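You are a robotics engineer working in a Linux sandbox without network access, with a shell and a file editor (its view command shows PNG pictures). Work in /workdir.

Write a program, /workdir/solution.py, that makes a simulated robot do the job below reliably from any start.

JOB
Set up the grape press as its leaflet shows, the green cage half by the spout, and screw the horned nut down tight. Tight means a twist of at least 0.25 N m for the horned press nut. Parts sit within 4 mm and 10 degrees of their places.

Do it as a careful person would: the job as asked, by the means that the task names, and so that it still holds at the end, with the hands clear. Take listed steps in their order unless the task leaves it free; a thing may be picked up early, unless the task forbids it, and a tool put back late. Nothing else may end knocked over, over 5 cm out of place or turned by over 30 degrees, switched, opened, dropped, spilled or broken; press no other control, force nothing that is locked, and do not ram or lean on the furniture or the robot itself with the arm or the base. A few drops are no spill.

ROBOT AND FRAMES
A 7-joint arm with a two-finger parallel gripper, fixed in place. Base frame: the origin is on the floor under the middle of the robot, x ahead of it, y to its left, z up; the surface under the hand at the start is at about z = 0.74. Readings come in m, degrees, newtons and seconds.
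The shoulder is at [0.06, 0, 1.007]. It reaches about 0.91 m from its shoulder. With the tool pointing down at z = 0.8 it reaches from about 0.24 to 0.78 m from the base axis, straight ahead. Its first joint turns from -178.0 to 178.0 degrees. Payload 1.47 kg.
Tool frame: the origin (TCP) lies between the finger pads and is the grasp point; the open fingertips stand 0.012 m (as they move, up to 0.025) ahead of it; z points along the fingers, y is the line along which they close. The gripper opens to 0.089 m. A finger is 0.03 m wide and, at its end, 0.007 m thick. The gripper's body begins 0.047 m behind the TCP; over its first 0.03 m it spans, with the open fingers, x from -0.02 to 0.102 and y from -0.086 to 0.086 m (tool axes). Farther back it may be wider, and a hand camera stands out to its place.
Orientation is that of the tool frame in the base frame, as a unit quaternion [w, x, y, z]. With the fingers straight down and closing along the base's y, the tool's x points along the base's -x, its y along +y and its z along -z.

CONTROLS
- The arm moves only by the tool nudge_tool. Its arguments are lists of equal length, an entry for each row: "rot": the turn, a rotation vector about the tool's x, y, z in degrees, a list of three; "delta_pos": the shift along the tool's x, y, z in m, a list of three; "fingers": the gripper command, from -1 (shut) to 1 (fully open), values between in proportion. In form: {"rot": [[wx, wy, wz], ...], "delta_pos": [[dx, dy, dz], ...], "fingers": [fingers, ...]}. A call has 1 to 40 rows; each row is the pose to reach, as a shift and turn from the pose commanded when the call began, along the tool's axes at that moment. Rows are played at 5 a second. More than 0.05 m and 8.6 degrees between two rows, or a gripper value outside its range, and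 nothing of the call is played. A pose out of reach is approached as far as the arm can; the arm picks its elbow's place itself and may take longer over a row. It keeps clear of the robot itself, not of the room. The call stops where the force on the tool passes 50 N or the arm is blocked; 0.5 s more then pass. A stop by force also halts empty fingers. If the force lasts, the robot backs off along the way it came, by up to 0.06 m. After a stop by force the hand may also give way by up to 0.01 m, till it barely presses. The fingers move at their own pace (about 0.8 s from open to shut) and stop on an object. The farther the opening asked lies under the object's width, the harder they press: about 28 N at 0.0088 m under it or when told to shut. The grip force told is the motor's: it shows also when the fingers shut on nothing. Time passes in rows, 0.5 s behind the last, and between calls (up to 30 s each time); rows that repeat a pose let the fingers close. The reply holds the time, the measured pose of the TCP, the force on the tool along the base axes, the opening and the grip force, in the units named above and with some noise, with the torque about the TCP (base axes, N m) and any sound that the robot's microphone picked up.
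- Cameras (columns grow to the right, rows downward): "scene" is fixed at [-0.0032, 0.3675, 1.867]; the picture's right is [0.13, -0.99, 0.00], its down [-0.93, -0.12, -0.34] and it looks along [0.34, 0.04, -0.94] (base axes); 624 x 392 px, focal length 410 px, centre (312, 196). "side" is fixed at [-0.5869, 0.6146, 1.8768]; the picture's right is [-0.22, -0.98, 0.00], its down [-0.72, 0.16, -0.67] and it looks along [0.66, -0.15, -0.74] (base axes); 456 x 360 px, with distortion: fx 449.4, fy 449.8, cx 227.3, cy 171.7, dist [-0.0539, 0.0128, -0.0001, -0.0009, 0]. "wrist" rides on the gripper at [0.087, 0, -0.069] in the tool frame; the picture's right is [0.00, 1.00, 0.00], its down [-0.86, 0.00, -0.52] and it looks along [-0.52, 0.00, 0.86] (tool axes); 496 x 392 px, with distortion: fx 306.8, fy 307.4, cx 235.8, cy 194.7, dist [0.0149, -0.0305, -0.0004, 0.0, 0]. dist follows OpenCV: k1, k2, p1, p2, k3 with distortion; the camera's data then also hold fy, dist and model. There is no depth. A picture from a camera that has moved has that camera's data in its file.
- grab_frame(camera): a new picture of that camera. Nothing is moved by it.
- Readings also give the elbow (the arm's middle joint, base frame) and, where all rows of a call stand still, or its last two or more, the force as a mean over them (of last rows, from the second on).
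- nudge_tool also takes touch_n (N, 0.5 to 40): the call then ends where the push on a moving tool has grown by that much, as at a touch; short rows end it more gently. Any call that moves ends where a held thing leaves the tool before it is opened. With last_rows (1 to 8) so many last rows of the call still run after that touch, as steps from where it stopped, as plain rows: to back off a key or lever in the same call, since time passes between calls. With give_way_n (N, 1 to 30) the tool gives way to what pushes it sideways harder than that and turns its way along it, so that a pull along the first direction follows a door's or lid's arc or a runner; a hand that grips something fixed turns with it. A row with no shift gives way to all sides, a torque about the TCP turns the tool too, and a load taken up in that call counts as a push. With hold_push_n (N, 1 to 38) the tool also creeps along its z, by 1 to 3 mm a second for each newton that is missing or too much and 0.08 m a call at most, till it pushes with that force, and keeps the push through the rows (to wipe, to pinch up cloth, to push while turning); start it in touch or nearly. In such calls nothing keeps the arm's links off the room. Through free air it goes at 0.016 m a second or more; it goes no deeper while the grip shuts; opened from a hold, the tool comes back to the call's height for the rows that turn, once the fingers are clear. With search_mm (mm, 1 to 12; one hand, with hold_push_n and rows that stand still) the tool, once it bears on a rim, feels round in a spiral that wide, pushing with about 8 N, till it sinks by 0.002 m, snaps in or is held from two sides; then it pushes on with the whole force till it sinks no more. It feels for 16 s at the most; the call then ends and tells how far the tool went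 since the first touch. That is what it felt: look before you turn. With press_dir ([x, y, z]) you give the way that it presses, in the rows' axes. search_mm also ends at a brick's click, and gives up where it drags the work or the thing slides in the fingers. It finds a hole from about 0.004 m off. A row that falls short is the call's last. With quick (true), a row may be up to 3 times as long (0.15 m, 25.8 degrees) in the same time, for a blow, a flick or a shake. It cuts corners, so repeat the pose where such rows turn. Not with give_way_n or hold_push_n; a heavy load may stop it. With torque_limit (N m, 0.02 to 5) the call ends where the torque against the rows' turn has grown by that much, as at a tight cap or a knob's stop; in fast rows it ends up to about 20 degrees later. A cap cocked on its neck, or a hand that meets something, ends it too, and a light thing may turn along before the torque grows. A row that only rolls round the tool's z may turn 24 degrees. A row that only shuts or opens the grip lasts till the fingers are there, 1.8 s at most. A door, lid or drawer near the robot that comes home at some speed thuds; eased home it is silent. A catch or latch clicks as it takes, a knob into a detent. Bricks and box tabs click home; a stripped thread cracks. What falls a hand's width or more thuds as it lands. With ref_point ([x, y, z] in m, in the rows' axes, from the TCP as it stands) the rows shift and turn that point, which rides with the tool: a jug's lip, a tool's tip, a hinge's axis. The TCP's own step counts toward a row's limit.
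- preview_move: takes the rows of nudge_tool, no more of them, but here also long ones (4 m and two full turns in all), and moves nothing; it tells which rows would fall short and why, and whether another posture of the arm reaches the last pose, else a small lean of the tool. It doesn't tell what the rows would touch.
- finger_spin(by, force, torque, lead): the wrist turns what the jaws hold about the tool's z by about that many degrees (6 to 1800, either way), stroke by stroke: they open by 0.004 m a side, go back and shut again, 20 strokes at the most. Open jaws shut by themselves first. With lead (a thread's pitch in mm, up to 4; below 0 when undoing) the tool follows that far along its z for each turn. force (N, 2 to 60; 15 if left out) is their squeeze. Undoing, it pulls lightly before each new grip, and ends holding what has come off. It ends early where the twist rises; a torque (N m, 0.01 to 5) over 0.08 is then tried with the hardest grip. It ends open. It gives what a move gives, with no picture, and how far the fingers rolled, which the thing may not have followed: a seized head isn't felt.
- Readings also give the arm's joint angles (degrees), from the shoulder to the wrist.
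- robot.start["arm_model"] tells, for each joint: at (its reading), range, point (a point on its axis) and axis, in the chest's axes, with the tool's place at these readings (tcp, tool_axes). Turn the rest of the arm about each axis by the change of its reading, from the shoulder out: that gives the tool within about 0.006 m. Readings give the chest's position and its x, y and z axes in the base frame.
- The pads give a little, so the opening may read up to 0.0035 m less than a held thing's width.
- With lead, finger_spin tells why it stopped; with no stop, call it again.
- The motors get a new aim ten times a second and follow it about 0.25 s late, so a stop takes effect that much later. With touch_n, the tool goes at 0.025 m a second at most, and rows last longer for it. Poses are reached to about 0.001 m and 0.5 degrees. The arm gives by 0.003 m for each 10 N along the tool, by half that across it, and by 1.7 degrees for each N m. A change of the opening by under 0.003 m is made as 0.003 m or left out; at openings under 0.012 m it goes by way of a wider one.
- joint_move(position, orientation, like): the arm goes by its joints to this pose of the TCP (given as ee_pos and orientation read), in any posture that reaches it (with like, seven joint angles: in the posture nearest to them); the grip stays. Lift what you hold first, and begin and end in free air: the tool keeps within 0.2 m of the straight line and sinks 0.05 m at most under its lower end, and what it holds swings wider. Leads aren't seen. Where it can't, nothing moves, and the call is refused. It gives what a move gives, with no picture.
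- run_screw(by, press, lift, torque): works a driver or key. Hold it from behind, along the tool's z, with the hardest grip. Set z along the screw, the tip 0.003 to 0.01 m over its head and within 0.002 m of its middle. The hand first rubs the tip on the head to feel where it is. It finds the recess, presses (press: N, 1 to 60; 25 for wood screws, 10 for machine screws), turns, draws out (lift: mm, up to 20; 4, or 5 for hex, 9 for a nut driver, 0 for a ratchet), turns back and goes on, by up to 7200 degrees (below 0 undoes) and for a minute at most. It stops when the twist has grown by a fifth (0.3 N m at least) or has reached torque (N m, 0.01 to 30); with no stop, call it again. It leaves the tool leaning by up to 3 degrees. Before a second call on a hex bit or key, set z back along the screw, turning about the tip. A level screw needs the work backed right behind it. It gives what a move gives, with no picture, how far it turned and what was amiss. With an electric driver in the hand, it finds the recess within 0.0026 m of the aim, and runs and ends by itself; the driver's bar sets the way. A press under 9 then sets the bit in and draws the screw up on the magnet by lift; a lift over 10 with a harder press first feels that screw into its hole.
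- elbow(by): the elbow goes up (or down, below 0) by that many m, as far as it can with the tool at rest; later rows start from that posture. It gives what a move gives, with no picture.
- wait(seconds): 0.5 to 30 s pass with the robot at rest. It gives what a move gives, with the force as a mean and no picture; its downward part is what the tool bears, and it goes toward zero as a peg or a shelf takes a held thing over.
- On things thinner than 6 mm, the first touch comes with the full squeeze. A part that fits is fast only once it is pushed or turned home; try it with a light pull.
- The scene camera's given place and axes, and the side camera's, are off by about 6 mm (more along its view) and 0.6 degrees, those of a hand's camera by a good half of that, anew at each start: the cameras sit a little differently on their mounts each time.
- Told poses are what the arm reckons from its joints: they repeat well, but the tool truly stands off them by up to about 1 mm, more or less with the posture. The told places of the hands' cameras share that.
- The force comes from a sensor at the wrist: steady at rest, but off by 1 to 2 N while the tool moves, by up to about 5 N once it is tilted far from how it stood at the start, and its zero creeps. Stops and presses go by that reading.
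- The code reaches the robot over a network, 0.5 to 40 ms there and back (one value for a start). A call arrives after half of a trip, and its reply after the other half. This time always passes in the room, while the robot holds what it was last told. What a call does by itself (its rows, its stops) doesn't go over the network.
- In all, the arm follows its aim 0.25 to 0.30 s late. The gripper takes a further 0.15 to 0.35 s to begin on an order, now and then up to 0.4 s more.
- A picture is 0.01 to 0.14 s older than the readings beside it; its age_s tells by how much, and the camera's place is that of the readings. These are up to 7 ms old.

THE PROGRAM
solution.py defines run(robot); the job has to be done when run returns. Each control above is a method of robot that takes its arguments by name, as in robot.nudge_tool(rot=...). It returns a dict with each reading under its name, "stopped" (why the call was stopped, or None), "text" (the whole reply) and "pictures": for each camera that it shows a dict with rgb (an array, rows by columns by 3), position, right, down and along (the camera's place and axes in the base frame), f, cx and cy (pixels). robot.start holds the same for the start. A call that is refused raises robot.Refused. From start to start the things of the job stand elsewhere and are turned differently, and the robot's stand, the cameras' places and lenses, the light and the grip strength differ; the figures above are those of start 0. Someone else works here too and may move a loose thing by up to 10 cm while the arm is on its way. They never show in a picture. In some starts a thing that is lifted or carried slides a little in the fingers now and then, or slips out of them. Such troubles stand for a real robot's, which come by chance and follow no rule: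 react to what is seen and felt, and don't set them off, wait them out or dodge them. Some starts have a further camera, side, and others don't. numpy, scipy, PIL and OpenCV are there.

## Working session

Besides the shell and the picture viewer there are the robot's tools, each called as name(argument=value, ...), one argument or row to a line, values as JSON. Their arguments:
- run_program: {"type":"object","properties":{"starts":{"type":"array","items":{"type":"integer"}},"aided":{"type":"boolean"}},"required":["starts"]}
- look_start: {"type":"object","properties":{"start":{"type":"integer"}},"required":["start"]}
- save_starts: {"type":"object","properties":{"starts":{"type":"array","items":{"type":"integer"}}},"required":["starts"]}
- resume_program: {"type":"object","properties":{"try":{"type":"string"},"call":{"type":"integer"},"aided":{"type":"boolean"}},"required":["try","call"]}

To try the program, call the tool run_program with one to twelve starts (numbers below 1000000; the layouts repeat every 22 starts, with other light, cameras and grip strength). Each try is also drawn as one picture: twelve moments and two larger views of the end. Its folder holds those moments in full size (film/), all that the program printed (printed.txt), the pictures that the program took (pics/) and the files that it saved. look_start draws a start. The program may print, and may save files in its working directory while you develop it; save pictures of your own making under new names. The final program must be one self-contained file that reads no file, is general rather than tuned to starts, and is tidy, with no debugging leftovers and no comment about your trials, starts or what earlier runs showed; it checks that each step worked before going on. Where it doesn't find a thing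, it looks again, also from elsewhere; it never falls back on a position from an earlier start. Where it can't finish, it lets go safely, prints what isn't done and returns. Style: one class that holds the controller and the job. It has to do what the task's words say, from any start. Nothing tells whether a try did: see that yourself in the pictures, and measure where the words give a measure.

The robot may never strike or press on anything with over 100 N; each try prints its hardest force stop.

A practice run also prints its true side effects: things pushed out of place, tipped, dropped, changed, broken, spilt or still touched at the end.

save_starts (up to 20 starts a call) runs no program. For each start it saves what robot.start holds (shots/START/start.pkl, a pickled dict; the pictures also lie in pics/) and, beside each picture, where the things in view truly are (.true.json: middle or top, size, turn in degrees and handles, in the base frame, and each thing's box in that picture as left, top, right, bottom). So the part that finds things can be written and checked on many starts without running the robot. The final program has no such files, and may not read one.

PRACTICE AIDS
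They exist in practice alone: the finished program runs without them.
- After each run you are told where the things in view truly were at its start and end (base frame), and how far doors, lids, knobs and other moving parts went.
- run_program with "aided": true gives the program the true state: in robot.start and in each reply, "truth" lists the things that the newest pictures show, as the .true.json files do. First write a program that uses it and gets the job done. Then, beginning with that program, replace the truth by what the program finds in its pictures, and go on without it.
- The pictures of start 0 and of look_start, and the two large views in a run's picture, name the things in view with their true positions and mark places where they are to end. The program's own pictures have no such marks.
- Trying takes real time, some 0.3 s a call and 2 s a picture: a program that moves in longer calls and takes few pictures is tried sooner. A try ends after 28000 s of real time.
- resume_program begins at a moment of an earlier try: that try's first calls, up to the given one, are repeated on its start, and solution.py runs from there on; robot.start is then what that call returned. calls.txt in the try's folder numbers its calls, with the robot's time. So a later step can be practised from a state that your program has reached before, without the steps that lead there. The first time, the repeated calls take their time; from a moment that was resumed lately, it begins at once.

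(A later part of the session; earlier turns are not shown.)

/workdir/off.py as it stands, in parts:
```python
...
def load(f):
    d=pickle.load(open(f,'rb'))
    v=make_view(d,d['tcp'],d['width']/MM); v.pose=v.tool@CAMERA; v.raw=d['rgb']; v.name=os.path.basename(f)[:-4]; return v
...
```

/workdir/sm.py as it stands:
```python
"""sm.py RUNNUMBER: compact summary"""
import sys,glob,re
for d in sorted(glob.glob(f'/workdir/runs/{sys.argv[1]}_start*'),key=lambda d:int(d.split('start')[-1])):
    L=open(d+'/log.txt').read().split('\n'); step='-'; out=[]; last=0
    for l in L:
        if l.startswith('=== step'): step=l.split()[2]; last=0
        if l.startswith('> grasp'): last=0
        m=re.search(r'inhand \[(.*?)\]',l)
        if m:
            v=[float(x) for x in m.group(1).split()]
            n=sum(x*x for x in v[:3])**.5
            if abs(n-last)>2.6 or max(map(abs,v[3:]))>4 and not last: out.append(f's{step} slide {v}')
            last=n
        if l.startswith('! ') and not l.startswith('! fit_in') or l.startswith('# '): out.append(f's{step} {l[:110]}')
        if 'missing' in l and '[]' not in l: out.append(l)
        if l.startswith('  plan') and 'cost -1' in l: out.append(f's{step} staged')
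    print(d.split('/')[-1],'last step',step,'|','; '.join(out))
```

run_program(
  starts=[0,2,3,4,5,6,7,8],
)

```text
start 0: the program ran to its end; ended at 1648 s after 864 calls; force stops 0; side effects: none; picture: runs/027_start0/film.png
truly, at the start (base frame, m): black-banded cage half middle [0.285, 0.693, 0.781], turned -76.0 degrees; green-banded cage half middle [0.151, 0.603, 0.781], turned -45.0 degrees; half-moon board middle [0.539, 0.393, 0.756], turned -65.0 degrees; half-moon board middle [0.719, 0.216, 0.756], turned -58.0 degrees; press block middle [0.436, 0.305, 0.752], turned 73.0 degrees; press block middle [0.489, 0.25, 0.752], turned 43.0 degrees; press block middle [0.544, 0.226, 0.752], turned 39.0 degrees; press block middle [0.564, 0.179, 0.752], turned 48.0 degrees; press block middle [0.606, 0.136, 0.752], turned 39.0 degrees; press block middle [0.666, 0.088, 0.752], turned 68.0 degrees; spindle sleeve middle [0.263, 0.254, 0.77], turned -52.0 degrees; red pressure plate middle [0.11, 0.519, 0.75], turned -48.0 degrees; brass thrust ring middle [0.198, 0.416, 0.744], turned -34.0 degrees; cage pin middle [0.428, 0.144, 0.779], turned -45.0 degrees; cage pin middle [0.459, 0.114, 0.779], turned -45.0 degrees; brass spout strainer middle [0.495, 0.078, 0.775], turned 45.0 degrees
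truly, at the end (base frame, m): black-banded cage half middle [0.4, 0.472, 0.817], turned 135.0 degrees; green-banded cage half middle [0.348, 0.42, 0.817], turned -45.0 degrees; half-moon board middle [0.4, 0.47, 0.792], turned -45.0 degrees; half-moon board middle [0.35, 0.421, 0.792], turned 135.0 degrees; press block middle [0.397, 0.426, 0.802], turned 41.0 degrees; press block middle [0.356, 0.466, 0.802], turned 49.0 degrees; press block middle [0.393, 0.465, 0.826], turned -44.0 degrees; press block middle [0.357, 0.426, 0.826], turned 135.0 degrees; press block middle [0.356, 0.463, 0.85], turned 45.0 degrees; press block middle [0.395, 0.426, 0.85], turned 46.0 degrees; spindle sleeve middle [0.376, 0.446, 0.806], turned -23.0 degrees; red pressure plate middle [0.375, 0.445, 0.872], turned 136.0 degrees; brass thrust ring middle [0.376, 0.445, 0.886], turned -48.0 degrees; cage pin middle [0.442, 0.378, 0.833], turned -178.0 degrees; cage pin middle [0.305, 0.514, 0.833], turned 45.0 degrees; brass spout strainer middle [0.29, 0.362, 0.795], turned -45.0 degrees
Looking again: the block does not lie in the fingers as it should.
Looking again: the block slipped out of the fingers.
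Looking again: the hand did not get to its place (out of reach).
The press is set up and tight.

start 2: the program ran to its end; ended at 370 s after 242 calls; force stops 0; side effects: none; picture: runs/027_start2/film.png
truly, at the start (base frame, m): black-banded cage half middle [0.309, 0.763, 0.781], turned -73.0 degrees; green-banded cage half middle [0.157, 0.641, 0.781], turned -56.0 degrees; half-moon board middle [0.535, 0.421, 0.756], turned -38.0 degrees; half-moon board middle [0.697, 0.213, 0.756], turned -56.0 degrees; press block middle [0.424, 0.3, 0.752], turned 59.0 degrees; press block middle [0.477, 0.244, 0.752], turned 43.0 degrees; press block middle [0.552, 0.235, 0.752], turned 49.0 degrees; press block middle [0.572, 0.179, 0.752], turned 51.0 degrees; press block middle [0.592, 0.124, 0.752], turned 55.0 degrees; press block middle [0.616, 0.04, 0.752], turned 39.0 degrees; spindle sleeve middle [0.295, 0.22, 0.77], turned -67.0 degrees; red pressure plate middle [0.113, 0.505, 0.75], turned -54.0 degrees; brass thrust ring middle [0.222, 0.399, 0.744], turned -75.0 degrees; cage pin middle [0.428, 0.144, 0.779], turned -45.0 degrees; cage pin middle [0.459, 0.114, 0.779], turned -45.0 degrees; brass spout strainer middle [0.495, 0.078, 0.775], turned 45.0 degrees
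truly, at the end (base frame, m): black-banded cage half middle [0.309, 0.763, 0.781], turned -73.0 degrees; green-banded cage half middle [0.157, 0.641, 0.781], turned -56.0 degrees; half-moon board middle [0.535, 0.421, 0.756], turned -38.0 degrees; half-moon board middle [0.697, 0.213, 0.756], turned -56.0 degrees; press block middle [0.424, 0.3, 0.752], turned 59.0 degrees; press block middle [0.477, 0.244, 0.752], turned 43.0 degrees; press block middle [0.552, 0.235, 0.752], turned 49.0 degrees; press block middle [0.572, 0.179, 0.752], turned 51.0 degrees; press block middle [0.592, 0.124, 0.752], turned 55.0 degrees; press block middle [0.616, 0.04, 0.752], turned 39.0 degrees; spindle sleeve middle [0.316, 0.424, 0.788], turned 90.0 degrees; red pressure plate middle [0.113, 0.505, 0.75], turned -54.0 degrees; brass thrust ring middle [0.222, 0.399, 0.744], turned -75.0 degrees; cage pin middle [0.428, 0.144, 0.779], turned -45.0 degrees; cage pin middle [0.459, 0.114, 0.779], turned -45.0 degrees; brass spout strainer middle [0.291, 0.362, 0.795], turned -45.0 degrees
Looking again: the sleeve slipped out of the fingers.
Looking again: the sleeve on the spindle was not found.
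Looking again: the sleeve on the spindle was not found.
Stopping: the sleeve on the spindle was not found.
Not done: sleeve on the spindle, back board, front board, block of layer 1, block of layer 1, block of layer 2, block of layer 2, block of layer 3, block of layer 3, black cage half, green cage half, first pin, second pin, pressure plate, thrust ring, horned nut, tightening the nut.

start 3: the program ran to its end; ended at 984 s after 514 calls; force stops 0; side effects: none; picture: runs/027_start3/film.png
truly, at the start (base frame, m): black-banded cage half middle [0.216, 0.715, 0.781], turned -34.0 degrees; green-banded cage half middle [0.178, 0.548, 0.781], turned -52.0 degrees; half-moon board middle [0.534, 0.42, 0.756], turned -60.0 degrees; half-moon board middle [0.713, 0.317, 0.756], turned -25.0 degrees; press block middle [0.432, 0.317, 0.752], turned 50.0 degrees; press block middle [0.443, 0.252, 0.752], turned 33.0 degrees; press block middle [0.537, 0.258, 0.752], turned 38.0 degrees; press block middle [0.549, 0.171, 0.752], turned 34.0 degrees; press block middle [0.584, 0.122, 0.752], turned 43.0 degrees; press block middle [0.637, 0.067, 0.752], turned 46.0 degrees; spindle sleeve middle [0.348, 0.214, 0.77], turned -61.0 degrees; red pressure plate middle [0.096, 0.461, 0.75], turned -54.0 degrees; brass thrust ring middle [0.227, 0.316, 0.744], turned -51.0 degrees; cage pin middle [0.428, 0.144, 0.779], turned -45.0 degrees; cage pin middle [0.459, 0.114, 0.779], turned -45.0 degrees; brass spout strainer middle [0.495, 0.078, 0.775], turned 45.0 degrees
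truly, at the end (base frame, m): black-banded cage half middle [0.401, 0.472, 0.817], turned 135.0 degrees; green-banded cage half middle [0.349, 0.42, 0.817], turned -45.0 degrees; half-moon board middle [0.401, 0.47, 0.793], turned -45.0 degrees; half-moon board middle [0.351, 0.421, 0.793], turned 135.0 degrees; press block middle [0.355, 0.467, 0.802], turned -131.0 degrees; press block middle [0.397, 0.426, 0.802], turned 41.0 degrees; press block middle [0.393, 0.465, 0.826], turned 135.0 degrees; press block middle [0.355, 0.428, 0.826], turned 135.0 degrees; press block middle [0.357, 0.466, 0.85], turned 45.0 degrees; press block middle [0.395, 0.427, 0.85], turned 45.0 degrees; spindle sleeve middle [0.376, 0.446, 0.806], turned -61.0 degrees; red pressure plate middle [0.096, 0.461, 0.75], turned -54.0 degrees; brass thrust ring middle [0.227, 0.316, 0.744], turned -51.0 degrees; cage pin middle [0.443, 0.377, 0.833], turned -180.0 degrees; cage pin middle [0.307, 0.514, 0.833], turned 45.0 degrees; brass spout strainer middle [0.291, 0.362, 0.795], turned 135.0 degrees
Looking again: the block does not lie in the fingers as it should.
Looking again: no way was found to take the plate to its place.
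Looking again: no way was found to take the plate to its place.
Stopping: no way was found to take the plate to its place.
Not done: pressure plate, thrust ring, horned nut, tightening the nut.

start 4: the program ran to its end; ended at 1517 s after 780 calls; force stops 0; side effects: none; picture: runs/027_start4/film.png
truly, at the start (base frame, m): black-banded cage half middle [0.211, 0.709, 0.781], turned -48.0 degrees; green-banded cage half middle [0.149, 0.586, 0.781], turned -40.0 degrees; half-moon board middle [0.586, 0.363, 0.756], turned -34.0 degrees; half-moon board middle [0.72, 0.196, 0.756], turned -59.0 degrees; press block middle [0.421, 0.312, 0.752], turned 66.0 degrees; press block middle [0.474, 0.25, 0.752], turned 27.0 degrees; press block middle [0.549, 0.223, 0.752], turned 45.0 degrees; press block middle [0.564, 0.179, 0.752], turned 48.0 degrees; press block middle [0.593, 0.13, 0.752], turned 61.0 degrees; press block middle [0.596, 0.021, 0.752], turned 50.0 degrees; spindle sleeve middle [0.356, 0.253, 0.77], turned -57.0 degrees; red pressure plate middle [0.062, 0.473, 0.75], turned -50.0 degrees; brass thrust ring middle [0.204, 0.321, 0.744], turned -13.0 degrees; cage pin middle [0.428, 0.144, 0.779], turned -45.0 degrees; cage pin middle [0.459, 0.114, 0.779], turned -45.0 degrees; brass spout strainer middle [0.495, 0.078, 0.775], turned 45.0 degrees
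truly, at the end (base frame, m): black-banded cage half middle [0.401, 0.472, 0.817], turned 135.0 degrees; green-banded cage half middle [0.349, 0.419, 0.817], turned -45.0 degrees; half-moon board middle [0.399, 0.47, 0.792], turned -46.0 degrees; half-moon board middle [0.35, 0.42, 0.792], turned 135.0 degrees; press block middle [0.395, 0.424, 0.802], turned -139.0 degrees; press block middle [0.355, 0.466, 0.802], turned 49.0 degrees; press block middle [0.395, 0.426, 0.85], turned 46.0 degrees; press block middle [0.355, 0.463, 0.85], turned -134.0 degrees; press block middle [0.393, 0.464, 0.826], turned -45.0 degrees; press block middle [0.357, 0.426, 0.826], turned 135.0 degrees; spindle sleeve middle [0.375, 0.446, 0.806], turned -27.0 degrees; red pressure plate middle [0.375, 0.444, 0.872], turned 136.0 degrees; brass thrust ring middle [0.375, 0.445, 0.886], turned 18.0 degrees; cage pin middle [0.443, 0.377, 0.833], turned 180.0 degrees; cage pin middle [0.306, 0.513, 0.833], turned 30.0 degrees; brass spout strainer middle [0.291, 0.361, 0.795], turned 135.0 degrees
The press is set up and tight.

start 5: the program ran to its end; ended at 1198 s after 603 calls; force stops 0; side effects: none; picture: runs/027_start5/film.png
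truly, at the start (base frame, m): black-banded cage half middle [0.19, 0.761, 0.781], turned -26.0 degrees; green-banded cage half middle [0.05, 0.703, 0.781], turned -43.0 degrees; half-moon board middle [0.47, 0.476, 0.756], turned -46.0 degrees; half-moon board middle [0.623, 0.273, 0.756], turned -37.0 degrees; press block middle [0.317, 0.313, 0.752], turned 63.0 degrees; press block middle [0.409, 0.308, 0.752], turned 45.0 degrees; press block middle [0.455, 0.29, 0.752], turned 46.0 degrees; press block middle [0.472, 0.235, 0.752], turned 36.0 degrees; press block middle [0.513, 0.193, 0.752], turned 40.0 degrees; press block middle [0.594, 0.144, 0.752], turned 47.0 degrees; spindle sleeve middle [0.279, 0.395, 0.77], turned -11.0 degrees; red pressure plate middle [0.003, 0.542, 0.75], turned -47.0 degrees; brass thrust ring middle [0.18, 0.508, 0.744], turned -57.0 degrees; cage pin middle [0.358, 0.215, 0.779], turned -45.0 degrees; cage pin middle [0.388, 0.185, 0.779], turned -45.0 degrees; brass spout strainer middle [0.424, 0.148, 0.775], turned 45.0 degrees
truly, at the end (base frame, m): black-banded cage half middle [0.33, 0.543, 0.817], turned 135.0 degrees; green-banded cage half middle [0.278, 0.49, 0.817], turned -45.0 degrees; half-moon board middle [0.328, 0.54, 0.792], turned -45.0 degrees; half-moon board middle [0.279, 0.492, 0.792], turned 135.0 degrees; press block middle [0.326, 0.496, 0.802], turned 41.0 degrees; press block middle [0.323, 0.537, 0.826], turned 135.0 degrees; press block middle [0.285, 0.538, 0.802], turned -131.0 degrees; press block middle [0.284, 0.498, 0.826], turned 135.0 degrees; press block middle [0.286, 0.536, 0.85], turned 45.0 degrees; press block middle [0.324, 0.498, 0.85], turned 45.0 degrees; spindle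 sleeve middle [0.305, 0.517, 0.806], turned 94.0 degrees; red pressure plate middle [0.304, 0.517, 0.872], turned 135.0 degrees; brass thrust ring middle [0.18, 0.508, 0.744], turned -57.0 degrees; cage pin middle [0.372, 0.448, 0.833], turned 179.0 degrees; cage pin middle [0.237, 0.585, 0.833], turned -135.0 degrees; brass spout strainer middle [0.22, 0.432, 0.796], turned -45.0 degrees
Looking again: the hand did not get to its place (stopped in row 11: the force on the tool changed by as much as was asked; the commanded pose now lies on the row's line, as far along as the tool got).
Looking again: the block of layer 1 does not sit well.
Looking again: no way was found to take the ring to its place.
Stopping: no way was found to take the ring to its place.
Not done: thrust ring, horned nut, tightening the nut.

start 6: the program ran to its end; ended at 1557 s after 833 calls; force stops 0; side effects: none; picture: runs/027_start6/film.png
truly, at the start (base frame, m): black-banded cage half middle [0.305, 0.705, 0.781], turned -36.0 degrees; green-banded cage half middle [0.212, 0.608, 0.781], turned -41.0 degrees; half-moon board middle [0.546, 0.397, 0.756], turned -26.0 degrees; half-moon board middle [0.685, 0.222, 0.756], turned -52.0 degrees; press block middle [0.385, 0.246, 0.752], turned 51.0 degrees; press block middle [0.493, 0.255, 0.752], turned 36.0 degrees; press block middle [0.519, 0.21, 0.752], turned 47.0 degrees; press block middle [0.545, 0.159, 0.752], turned 49.0 degrees; press block middle [0.6, 0.128, 0.752], turned 50.0 degrees; press block middle [0.624, 0.079, 0.752], turned 50.0 degrees; spindle sleeve middle [0.278, 0.223, 0.77], turned -34.0 degrees; red pressure plate middle [0.106, 0.519, 0.75], turned -43.0 degrees; brass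 thrust ring middle [0.213, 0.386, 0.744], turned -54.0 degrees; cage pin middle [0.428, 0.144, 0.779], turned -45.0 degrees; cage pin middle [0.459, 0.114, 0.779], turned -45.0 degrees; brass spout strainer middle [0.495, 0.078, 0.775], turned 45.0 degrees
truly, at the end (base frame, m): black-banded cage half middle [0.4, 0.473, 0.817], turned 135.0 degrees; green-banded cage half middle [0.349, 0.42, 0.817], turned -45.0 degrees; half-moon board middle [0.4, 0.47, 0.792], turned -45.0 degrees; half-moon board middle [0.351, 0.421, 0.792], turned 135.0 degrees; press block middle [0.397, 0.426, 0.802], turned 41.0 degrees; press block middle [0.395, 0.466, 0.826], turned 133.0 degrees; press block middle [0.357, 0.467, 0.802], turned -132.0 degrees; press block middle [0.355, 0.428, 0.826], turned 133.0 degrees; press block middle [0.358, 0.467, 0.85], turned 42.0 degrees; press block middle [0.394, 0.426, 0.85], turned 42.0 degrees; spindle sleeve middle [0.376, 0.446, 0.806], turned -24.0 degrees; red pressure plate middle [0.375, 0.446, 0.871], turned -49.0 degrees; brass thrust ring middle [0.376, 0.446, 0.886], turned -133.0 degrees; cage pin middle [0.442, 0.378, 0.833], turned 180.0 degrees; cage pin middle [0.306, 0.513, 0.833], turned 45.0 degrees; brass spout strainer middle [0.291, 0.362, 0.795], turned 135.0 degrees
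Looking again: the fingers closed to 0 mm on the board.
The press is set up and tight.

start 7: the program ran to its end; ended at 1073 s after 546 calls; force stops 0; side effects: none; picture: runs/027_start7/film.png
truly, at the start (base frame, m): black-banded cage half middle [0.617, 0.223, 0.781], turned -96.0 degrees; green-banded cage half middle [0.48, 0.252, 0.781], turned -100.0 degrees; half-moon board middle [0.613, -0.157, 0.756], turned -90.0 degrees; half-moon board middle [0.654, -0.402, 0.756], turned -84.0 degrees; press block middle [0.401, -0.139, 0.752], turned -23.0 degrees; press block middle [0.489, -0.199, 0.752], turned 2.0 degrees; press block middle [0.469, -0.261, 0.752], turned 13.0 degrees; press block middle [0.51, -0.321, 0.752], turned 0.0 degrees; press block middle [0.459, -0.382, 0.752], turned 5.0 degrees; press block middle [0.405, -0.457, 0.752], turned 37.0 degrees; spindle sleeve middle [0.309, -0.095, 0.77], turned -61.0 degrees; red pressure plate middle [0.332, 0.205, 0.75], turned -99.0 degrees; brass thrust ring middle [0.416, 0.073, 0.744], turned -116.0 degrees; cage pin middle [0.355, -0.251, 0.779], turned -90.0 degrees; cage pin middle [0.355, -0.294, 0.779], turned -90.0 degrees; brass spout strainer middle [0.355, -0.345, 0.775], turned 0.0 degrees
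truly, at the end (base frame, m): black-banded cage half middle [0.567, 0.0, 0.817], turned 90.0 degrees; green-banded cage half middle [0.493, 0.0, 0.817], turned -90.0 degrees; half-moon board middle [0.564, 0.0, 0.792], turned -90.0 degrees; half-moon board middle [0.495, 0.0, 0.792], turned 89.0 degrees; press block middle [0.531, 0.029, 0.802], turned 3.0 degrees; press block middle [0.531, -0.029, 0.802], turned -4.0 degrees; press block middle [0.558, 0.001, 0.826], turned 90.0 degrees; press block middle [0.502, -0.002, 0.826], turned -90.0 degrees; press block middle [0.53, 0.028, 0.85], turned 0.0 degrees; press block middle [0.531, -0.027, 0.85], turned 180.0 degrees; spindle sleeve middle [0.53, 0.001, 0.806], turned 29.0 degrees; red pressure plate middle [0.53, 0.0, 0.872], turned 90.0 degrees; brass thrust ring middle [0.416, 0.073, 0.744], turned -116.0 degrees; cage pin middle [0.53, -0.095, 0.833], turned 136.0 degrees; cage pin middle [0.53, 0.097, 0.833], turned -90.0 degrees; brass spout strainer middle [0.412, 0.0, 0.795], turned 90.0 degrees
Looking again: the block slipped out of the fingers.
Looking again: no way was found to take the ring to its place.
Looking again: no way was found to take the ring to its place.
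Stopping: no way was found to take the ring to its place.
Not done: thrust ring, horned nut, tightening the nut.

start 8: the program ran to its end; ended at 1105 s after 558 calls; force stops 0; side effects: none; picture: runs/027_start8/film.png
truly, at the start (base frame, m): black-banded cage half middle [0.298, 0.627, 0.781], turned -53.0 degrees; green-banded cage half middle [0.171, 0.565, 0.781], turned -51.0 degrees; half-moon board middle [0.519, 0.371, 0.756], turned -41.0 degrees; half-moon board middle [0.745, 0.225, 0.756], turned -79.0 degrees; press block middle [0.449, 0.29, 0.752], turned 39.0 degrees; press block middle [0.482, 0.238, 0.752], turned 48.0 degrees; press block middle [0.525, 0.217, 0.752], turned 46.0 degrees; press block middle [0.563, 0.185, 0.752], turned 40.0 degrees; press block middle [0.601, 0.131, 0.752], turned 40.0 degrees; press block middle [0.639, 0.043, 0.752], turned 26.0 degrees; spindle sleeve middle [0.357, 0.295, 0.77], turned -25.0 degrees; red pressure plate middle [0.101, 0.478, 0.75], turned -47.0 degrees; brass thrust ring middle [0.247, 0.429, 0.744], turned -80.0 degrees; cage pin middle [0.428, 0.144, 0.779], turned -45.0 degrees; cage pin middle [0.459, 0.114, 0.779], turned -45.0 degrees; brass spout strainer middle [0.495, 0.078, 0.775], turned 45.0 degrees
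truly, at the end (base frame, m): black-banded cage half middle [0.401, 0.472, 0.817], turned 135.0 degrees; green-banded cage half middle [0.349, 0.419, 0.817], turned -45.0 degrees; half-moon board middle [0.4, 0.47, 0.792], turned -45.0 degrees; half-moon board middle [0.35, 0.421, 0.792], turned 136.0 degrees; press block middle [0.396, 0.426, 0.802], turned 41.0 degrees; press block middle [0.355, 0.467, 0.802], turned 49.0 degrees; press block middle [0.393, 0.465, 0.826], turned 135.0 degrees; press block middle [0.355, 0.427, 0.826], turned 135.0 degrees; press block middle [0.356, 0.465, 0.85], turned 45.0 degrees; press block middle [0.395, 0.427, 0.85], turned 45.0 degrees; spindle sleeve middle [0.375, 0.446, 0.806], turned -40.0 degrees; red pressure plate middle [0.374, 0.446, 0.872], turned 135.0 degrees; brass thrust ring middle [0.247, 0.429, 0.744], turned -80.0 degrees; cage pin middle [0.442, 0.378, 0.833], turned -180.0 degrees; cage pin middle [0.306, 0.513, 0.833], turned 45.0 degrees; brass spout strainer middle [0.292, 0.362, 0.795], turned -45.0 degrees
Looking again: no way was found to take the ring to its place.
Looking again: no way was found to take the ring to its place.
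Looking again: no way was found to take the ring to its place.
Stopping: no way was found to take the ring to its place.
Not done: thrust ring, horned nut, tightening the nut.
```

```bash
cd /workdir; python3 sm.py 027; for s in 0 4 6; do grep "tighten" runs/027_start$s/log.txt; done; grep -h "plan .*" runs/027_start8/log.txt | tail -1 | cut -c1-200; for s in 3 5 7 8; do grep "^    \(ring\|plate\)" runs/027_start$s/log.txt | tail -2 | tr '\n' ' '; echo; done
```

```text
027_start0 last step end | s4 ! grasp: the block does not lie in the fingers as it should; sr # recovered, missing []; s5 slide [-1.2, -0.2, 4.6, -0.1, -1.2, -0.1]; s7 ! carry: the block slipped out of the fingers; s7 ! put: the block slipped out of the fingers; sr # recovered, missing []; s12 slide [-0.8, -0.3, 11.1, -0.1, 0.0, -0.0]; s12 slide [-0.6, -0.0, 15.6, -0.6, 0.2, -0.0]; s17 ! screw_down: the hand did not get to its place (out of reach); sr # recovered, missing []
027_start2 last step end | s1 ! carry: the sleeve slipped out of the fingers; s1 ! put: the sleeve slipped out of the fingers;   missing ['sleeve']; sr # recovered, missing ['sleeve']; # recovered, missing ['sleeve']; s1 ! plan: the sleeve on the spindle was not found;   missing ['sleeve']; sr # recovered, missing ['sleeve']; # recovered, missing ['sleeve']; s1 ! plan: the sleeve on the spindle was not found;   missing ['sleeve']; sr # recovered, missing ['sleeve']; # recovered, missing ['sleeve']; s1 ! plan: the sleeve on the spindle was not found
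027_start3 last step end | s5 slide [-0.3, -0.1, 3.5, -0.1, -1.9, 0.0]; s7 ! grasp: the block does not lie in the fingers as it should; sr # recovered, missing []; s14 ! plan: no way was found to take the plate to its place; sr # recovered, missing []; s14 ! plan: no way was found to take the plate to its place; sr # recovered, missing []; s14 ! plan: no way was found to take the plate to its place
027_start4 last step end | s4 slide [0.1, 0.0, 4.5, 0.0, -1.2, -0.1]; s5 slide [-0.4, -0.2, 3.6, -0.0, -1.0, 0.0]
027_start5 last step end | s0 slide [0.1, -0.2, 5.1, -0.4, -0.3, 0.2]; s5 ! grasp: the hand did not get to its place (stopped in row 11: the force on the tool changed by as much as was; sr # recovered, missing []; s5 slide [-1.5, -0.0, 8.6, -0.1, 1.0, 0.1]; sr # recovered, missing []; s10 staged; s15 ! plan: no way was found to take the ring to its place; sr # recovered, missing []; s15 ! plan: no way was found to take the ring to its place
027_start6 last step end | s3 ! grasp: the fingers closed to 0 mm on the board; sr # recovered, missing []
027_start7 last step end | s5 slide [-0.2, -0.2, 3.2, -0.1, -1.4, -0.0]; s9 ! carry: the block slipped out of the fingers; s9 ! put: the block slipped out of the fingers; sr # recovered, missing []; s12 slide [-0.4, -0.3, 11.5, 0.2, -0.4, -0.0]; s12 slide [-0.3, -0.2, 15.3, 0.1, -0.6, -0.0]; s15 ! plan: no way was found to take the ring to its place; sr # recovered, missing []; s15 ! plan: no way was found to take the ring to its place; sr # recovered, missing []; s15 ! plan: no way was found to take the ring to its place
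027_start8 last step end | s3 staged; s15 ! plan: no way was found to take the ring to its place; sr # recovered, missing []; s15 ! plan: no way was found to take the ring to its place; sr # recovered, missing []; s15 ! plan: no way was found to take the ring to its place; sr # recovered, missing []; s15 ! plan: no way was found to take the ring to its place
  tighten True 0.05 [0.25, 0.34, 0.44, 0.45, 0.39, 0.48, 0.38, 0.55, 0.41, 0.39, 0.48, 0.47, 0.62, 0.67]
  tighten True 0.0 [0.26, 0.33, 0.36, 0.38, 0.47, 0.38, 0.52, 0.5, 0.49, 0.53, 0.4, 0.34, 0.6, 0.57]
  tighten True -0.02 [0.13, 0.47, 0.34, 0.41, 0.41, 0.48, 0.43, 0.48, 0.46, 0.3, 0.37, 0.43, 0.51, 0.52]
> plan thrust ring
    plate [186.8 -209.0 -1.2|-98.3 0.0 0.0]      ring [196.5 -12.6 -0.7|134.9 0.0 0.0]  
    ring [93.6 -81.5 -0.4|135.0 0.0 0.0]      plate [-0.3 -0.9 121.9|90.1 0.0 0.0] pressure plate 
    ring [114.0 -73.1 0.3|179.9 0.0 0.0]      plate [-0.3 -0.3 122.0|90.0 0.0 0.0] pressure plate 
    ring [102.0 -78.8 0.0|135.0 0.0 0.0]      plate [0.0 -0.9 122.1|89.7 0.0 0.0] pressure plate 
```

```bash
cd /workdir; for s in 0 7 2; do grep -B9 "^! carry" runs/027_start$s/log.txt | grep -v "pic\|^> " | cut -c1-150| tail -4; done; echo; for s in 0 3 5; do grep -B8 "^! grasp" runs/027_start$s/log.txt | grep -v "^> " | cut -c1-170 | tail -6; grep -A30 "^! grasp" runs/027_start$s/log.txt | grep "  plan" | head -1 | cut -c1-100; done; grep -B7 "^! screw" runs/027_start0/log.txt | cut -c1-150
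```

```text
  292 nudge4 t597.0 [19.6 320.7 29.5|-176.9 8.0 -179.9] F[0.3, 0.7, -0.4] w24.2 
  grasp block 0.77 n66 [-1.6  -0.03  0.07  0.01  0.13  0.  ]
  way 29 57,323,16 60,318,16 70,277,16 82,214,16 90,141,67 89,72,78 73,20,90 37,0,90
! carry: the block slipped out of the fingers
  318 nudge4 t624.9 [93.1 432.1 29.9|-143.1 0.0 179.9] F[0.4, 0.6, 0.1] w23.9 
  grasp block 0.57 n40 [-0.53  0.22 -0.01 -0.01 -0.02  0.16]
  way 38 126,457,16 109,407,16 92,367,16 75,330,16 54,281,16 37,227,16 20,156,20 0,37,114
! carry: the block slipped out of the fingers
  83 nudge4 t182.1 [204.9 104.9 62.3|164.7 28.2 179.8] F[-0.1, 0.1, 0.2] w23.5 
  grasp sleeve 0.80 n68 [-0.49 -0.47  0.17  0.   -0.08  0.  ]
  way 27 216,102,16 191,90,16 157,74,16 124,58,34 99,46,67 66,30,120 33,15,197 0,0,198
! carry: the sleeve slipped out of the fingers

  (plan took 6.8s cpu)
  pic 35
  refit block 0.87 n112 [-0.21 -0.09  0.07  0.    0.    0.01] -> [56.2 142.9 -0.0|-152.1 0.0 0.0]
  179 nudge4 t368.0 [91.1 161.2 37.7|28.0 0.1 179.8] F[0.2, 0.3, -1.0] w24.2 
  pic 36
! grasp: the block does not lie in the fingers as it should
  plan [119.9 176.4 -0.3|-151.8 0.0 0.0] pads [40.  0. 20.] [0. 0.] tcp 38.0 open 38 cost 7.6 seat [
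  (plan took 5.2s cpu)
  pic 50
  refit block 0.83 n112 [-1.03  0.05 -0.06  0.    0.   -0.03] -> [72.2 317.2 0.2|168.7 0.0 0.0]
  262 nudge4 t526.6 [107.9 310.2 29.8|-11.4 8.1 179.9] F[0.4, 0.1, 0.5] w24.1 
  pic 51
! grasp: the block does not lie in the fingers as it should
  plan [72.0 317.8 -0.1|168.9 0.0 0.0] pads [35.  0. 20.] [0. 8.] tcp 29.9 open 38 cost 4.4 seat [27
  plan [80.4 316.9 0.5|170.9 0.0 0.0] pads [40.  0. 20.] [0. 0.] tcp 38.0 open 38 cost 9.1 seat [0.0 -28.8 50.2|-176.0 0.0 0.0]
  (plan took 7.4s cpu)
  pic 40
  refit block 0.92 n113 [-0.24 -0.09 -0.13  0.    0.    0.17] -> [80.7 317.0 0.4|171.1 0.0 0.0]
  204 nudge12 t423.0 [40.7 323.0 48.1|171.0 0.1 -179.9] F[-0.6, 0.1, 0.9] w38.3 touch_n=5 STOP stopped in row 11: the force on the tool changed by as much 
! grasp: the hand did not get to its place (stopped in row 11: the force on the tool changed by as much as was asked; the commanded pose now lies on the row's line, as fa
  plan [53.2 266.8 0.3|-179.4 0.0 0.0] pads [-40.   0.  20.] [180.   0.] tcp 38.0 open 33.0 cost 9.3
  683 nudge26 t1367.6 [0.0 0.2 182.5|31.0 -0.4 179.8] F[-7.2, -7.3, 4.0] w37.8 hold_push_n=4 torque_limit=0.35 
  turn 180 7 [0.0 0.2 182.5|31.0 -0.4 179.8] [-7.2, -7.3, 4.0] [-0.34, 0.07, 0.1] 155.4 None
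  pic 119
  691 nudge4 t1382.9 [0.1 0.1 183.0|-148.9 -0.2 179.5] F[-2.9, -0.3, -0.4] w37.8 
  nut [-0.0 0.2 156.2|-148.7 0.0 0.0] [0.66 0.43 0.32 0.29 0.29 0.29 0.34]
  692 nudge26 t1388.7 [0.4 0.4 181.5|31.1 -0.6 180.0] F[-11.7, -13.9, 3.2] w37.8 hold_push_n=4 torque_limit=0.35 
  turn 180 7 [0.4 0.4 181.5|31.1 -0.6 180.0] [-11.7, -13.9, 3.2] [-0.38, 0.12, 0.08] 155.5 None
! screw_down: the hand did not get to its place (out of reach)
```

```bash
cd /workdir; awk '/=== step 12 /{p=1} /=== step 13 /{p=0} p' runs/027_start7/log.txt | grep -v "^> " | cut -c1-220; grep -c . runs/027_start7/calls.txt
```

```text
=== step 12 after call 424
  plan [175.7 251.3 0.1|179.9 0.5 0.2] pads [ 0.  0. 71.] [45.  0.] tcp 79.1 open 30 cost 3.5 seat [0.0 96.0 54.6|45.0 0.0 0.0]
  (plan took 13.1s cpu)
  pic 80
  refit pin 0.84 n44 [-0.5   0.58 -0.01  0.04  0.22  0.  ] -> [176.2 250.7 0.1|179.9 0.7 0.3]
  434 nudge4 t846.1 [171.2 247.7 79.5|-135.0 -0.0 -179.9] F[0.1, 0.0, 0.1] w15.6 
  pic 81
  grasp pin 0.76 n44 [-0.42  0.1   0.    0.02  0.03  0.  ]
  way 42 176,252,46 154,233,46 129,210,16 103,187,16 77,164,16 51,141,16 25,118,67 0,95,116
  pic 82
  fits [0.32 0.41 0.42 0.4  0.45] press 0.73 n429 [-0.13 -0.17  0.11  0.    0.    0.  ] inhand [-0.4 -0.3 11.5  0.2 -0.4 -0. ] -> held [-0.5 95.9 102.5|45.3 0.1 0.1]
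  448 nudge14 t873.6 [0.1 100.9 150.2|89.8 -0.3 -180.0] F[0.5, 0.1, 0.7] w15.2 touch_n=3 STOP stopped in row 5: the force on the tool changed by as much a
  pic 83
  fits [0.32 0.71 0.68 0.71 0.21] press 0.71 n391 [-0.09 -0.01  0.07  0.    0.    0.  ] inhand [-0.3 -0.2 15.3  0.1 -0.6 -0. ] -> held [-0.2 95.4 55.8|44.8 0.2 -0.2]
  pic 84
  refit pin 0.63 n38 [-0.28 -0.15  0.01  0.3   0.06  0.  ] -> [-0.3 95.5 54.6|44.8 0.1 0.3]
546
```

```bash
cd /workdir; cat > mos.py <<'EOF'
"""mos.py out cols scale file..."""
import sys,cv2,numpy as np
out,cols,sc=sys.argv[1],int(sys.argv[2]),float(sys.argv[3])
ims=[]
for f in sys.argv[4:]:
    box=None
    if ':' in f: f,b=f.split(':'); box=[int(x) for x in b.split(',')]
    r,p=f.split('/'); im=cv2.imread(f'/workdir/runs/{r}/p{int(p):03d}.jpg')
    if box: im=im[box[1]:box[3],box[0]:box[2]]
    im=cv2.resize(im,None,fx=sc,fy=sc,interpolation=cv2.INTER_AREA); cv2.putText(im,f,(4,14),0,0.45,(0,255,255),1); ims.append(im)
while len(ims)%cols: ims.append(ims[0]*0)
cv2.imwrite(out,np.vstack([np.hstack(ims[k:k+cols]) for k in range(0,len(ims),cols)]))
EOF
B=200,150,760,780; python3 mos.py v/a.png 3 0.7 027_start7/81:$B 027_start7/82:$B 027_start7/83:$B 027_start3/50:$B 027_start3/51:$B 027_start0/36:$B
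```

```text
(no output)
```

View /workdir/v/a.png

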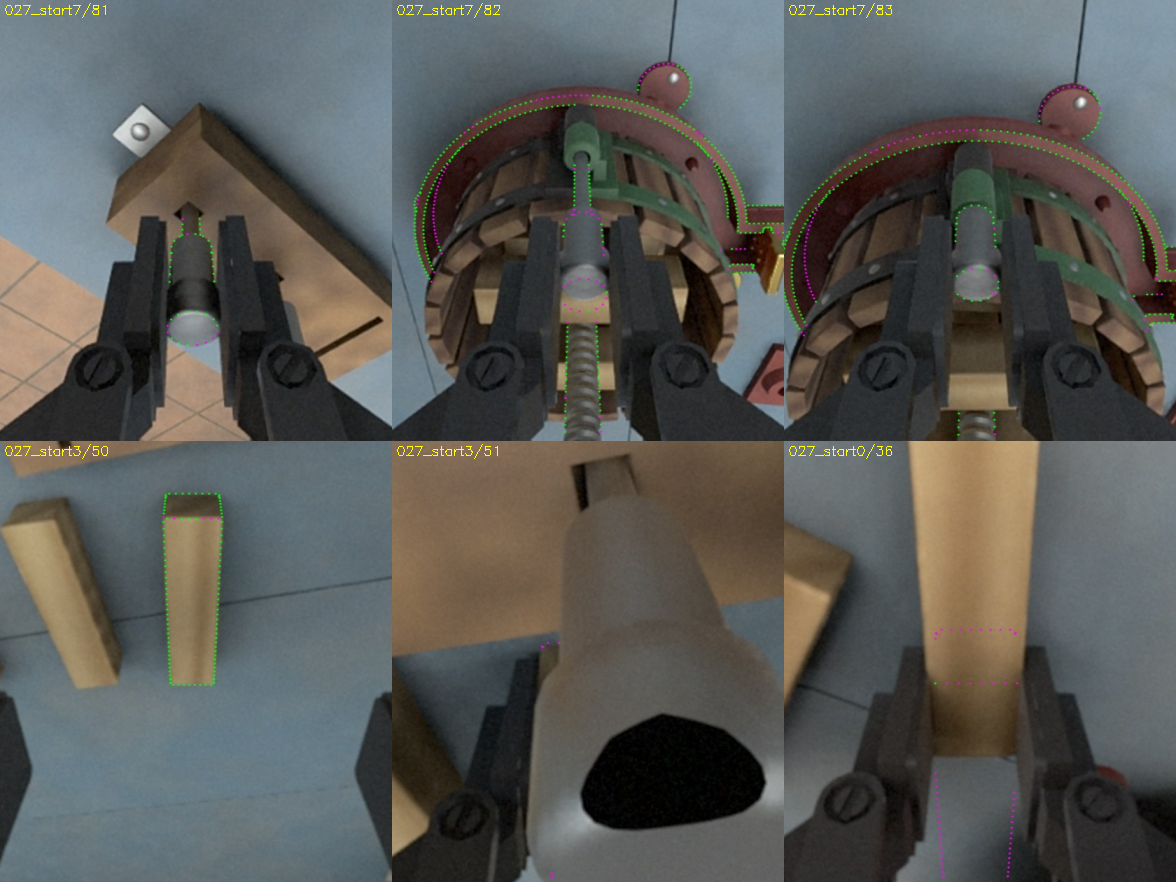

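```bash
cd /workdir; for a in "0 292" "7 318" "2 83"; do set -- $a; sed -n "$(($2+2)),$(($2+7))p" runs/027_start$1/calls.txt | tr '\n' ';'; echo; grep -A30 "^! carry" runs/027_start$1/log.txt | grep "  plan" | head -1 | cut -c1-60; python3 - <<EOF
import pickle,glob,numpy as np
from types import SimpleNamespace
for f in glob.glob('runs/027_start$1/statec*.pk'):
    d=pickle.load(open(f,'rb'))
    if d['upset'] and 0<d['n_calls']-$2<9: print(f,(np.linalg.inv(d['press'].pose)@d['aim'])[:3,3].round(3)*1000)
EOF
done; sed -n 691,697p runs/027_start0/calls.txt| tr '\n' ';'; python3 - <<EOF
import pickle,glob,numpy as np
for f in glob.glob('runs/027_start0/statec69*.pk'):
    d=pickle.load(open(f,'rb')); print(f,(np.linalg.inv(d['press'].pose)@d['aim'])[:3,3].round(4)*1000)
EOF
```

```text
294 598.0 s grab_frame;295 599.2 s nudge_tool;296 600.1 s nudge_tool;297 604.6 s nudge_tool;298 606.2 s wait;299 607.7 s nudge_tool;
  plan [87.0 166.9 -0.2|-112.6 0.0 0.0] pads [40.  0. 20.] [
runs/027_start0/statec296.pk [ 80. 108.  93.]
320 626.0 s grab_frame;321 627.1 s nudge_tool;322 628.3 s nudge_tool;323 637.2 s nudge_tool;324 638.7 s wait;325 640.5 s nudge_tool;
  plan [16.5 122.3 -0.3|-172.7 0.0 0.0] pads [-40.   0.  20.
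runs/027_start7/statec322.pk [-34.  84. 138.]
85 183.1 s grab_frame;86 184.1 s nudge_tool;87 185.3 s nudge_tool;88 191.3 s nudge_tool;89 192.9 s wait;90 194.6 s nudge_tool;
runs/027_start2/statec87.pk [ 16.  17. 260.]
691 1381.0 s nudge_tool;692 1382.9 s nudge_tool;693 1388.7 s nudge_tool;694 1391.1 s nudge_tool;695 1393.2 s nudge_tool;696 1394.7 s wait;697 1396.5 s nudge_tool;runs/027_start0/statec694.pk [ -6.2   0.  227.3]
```

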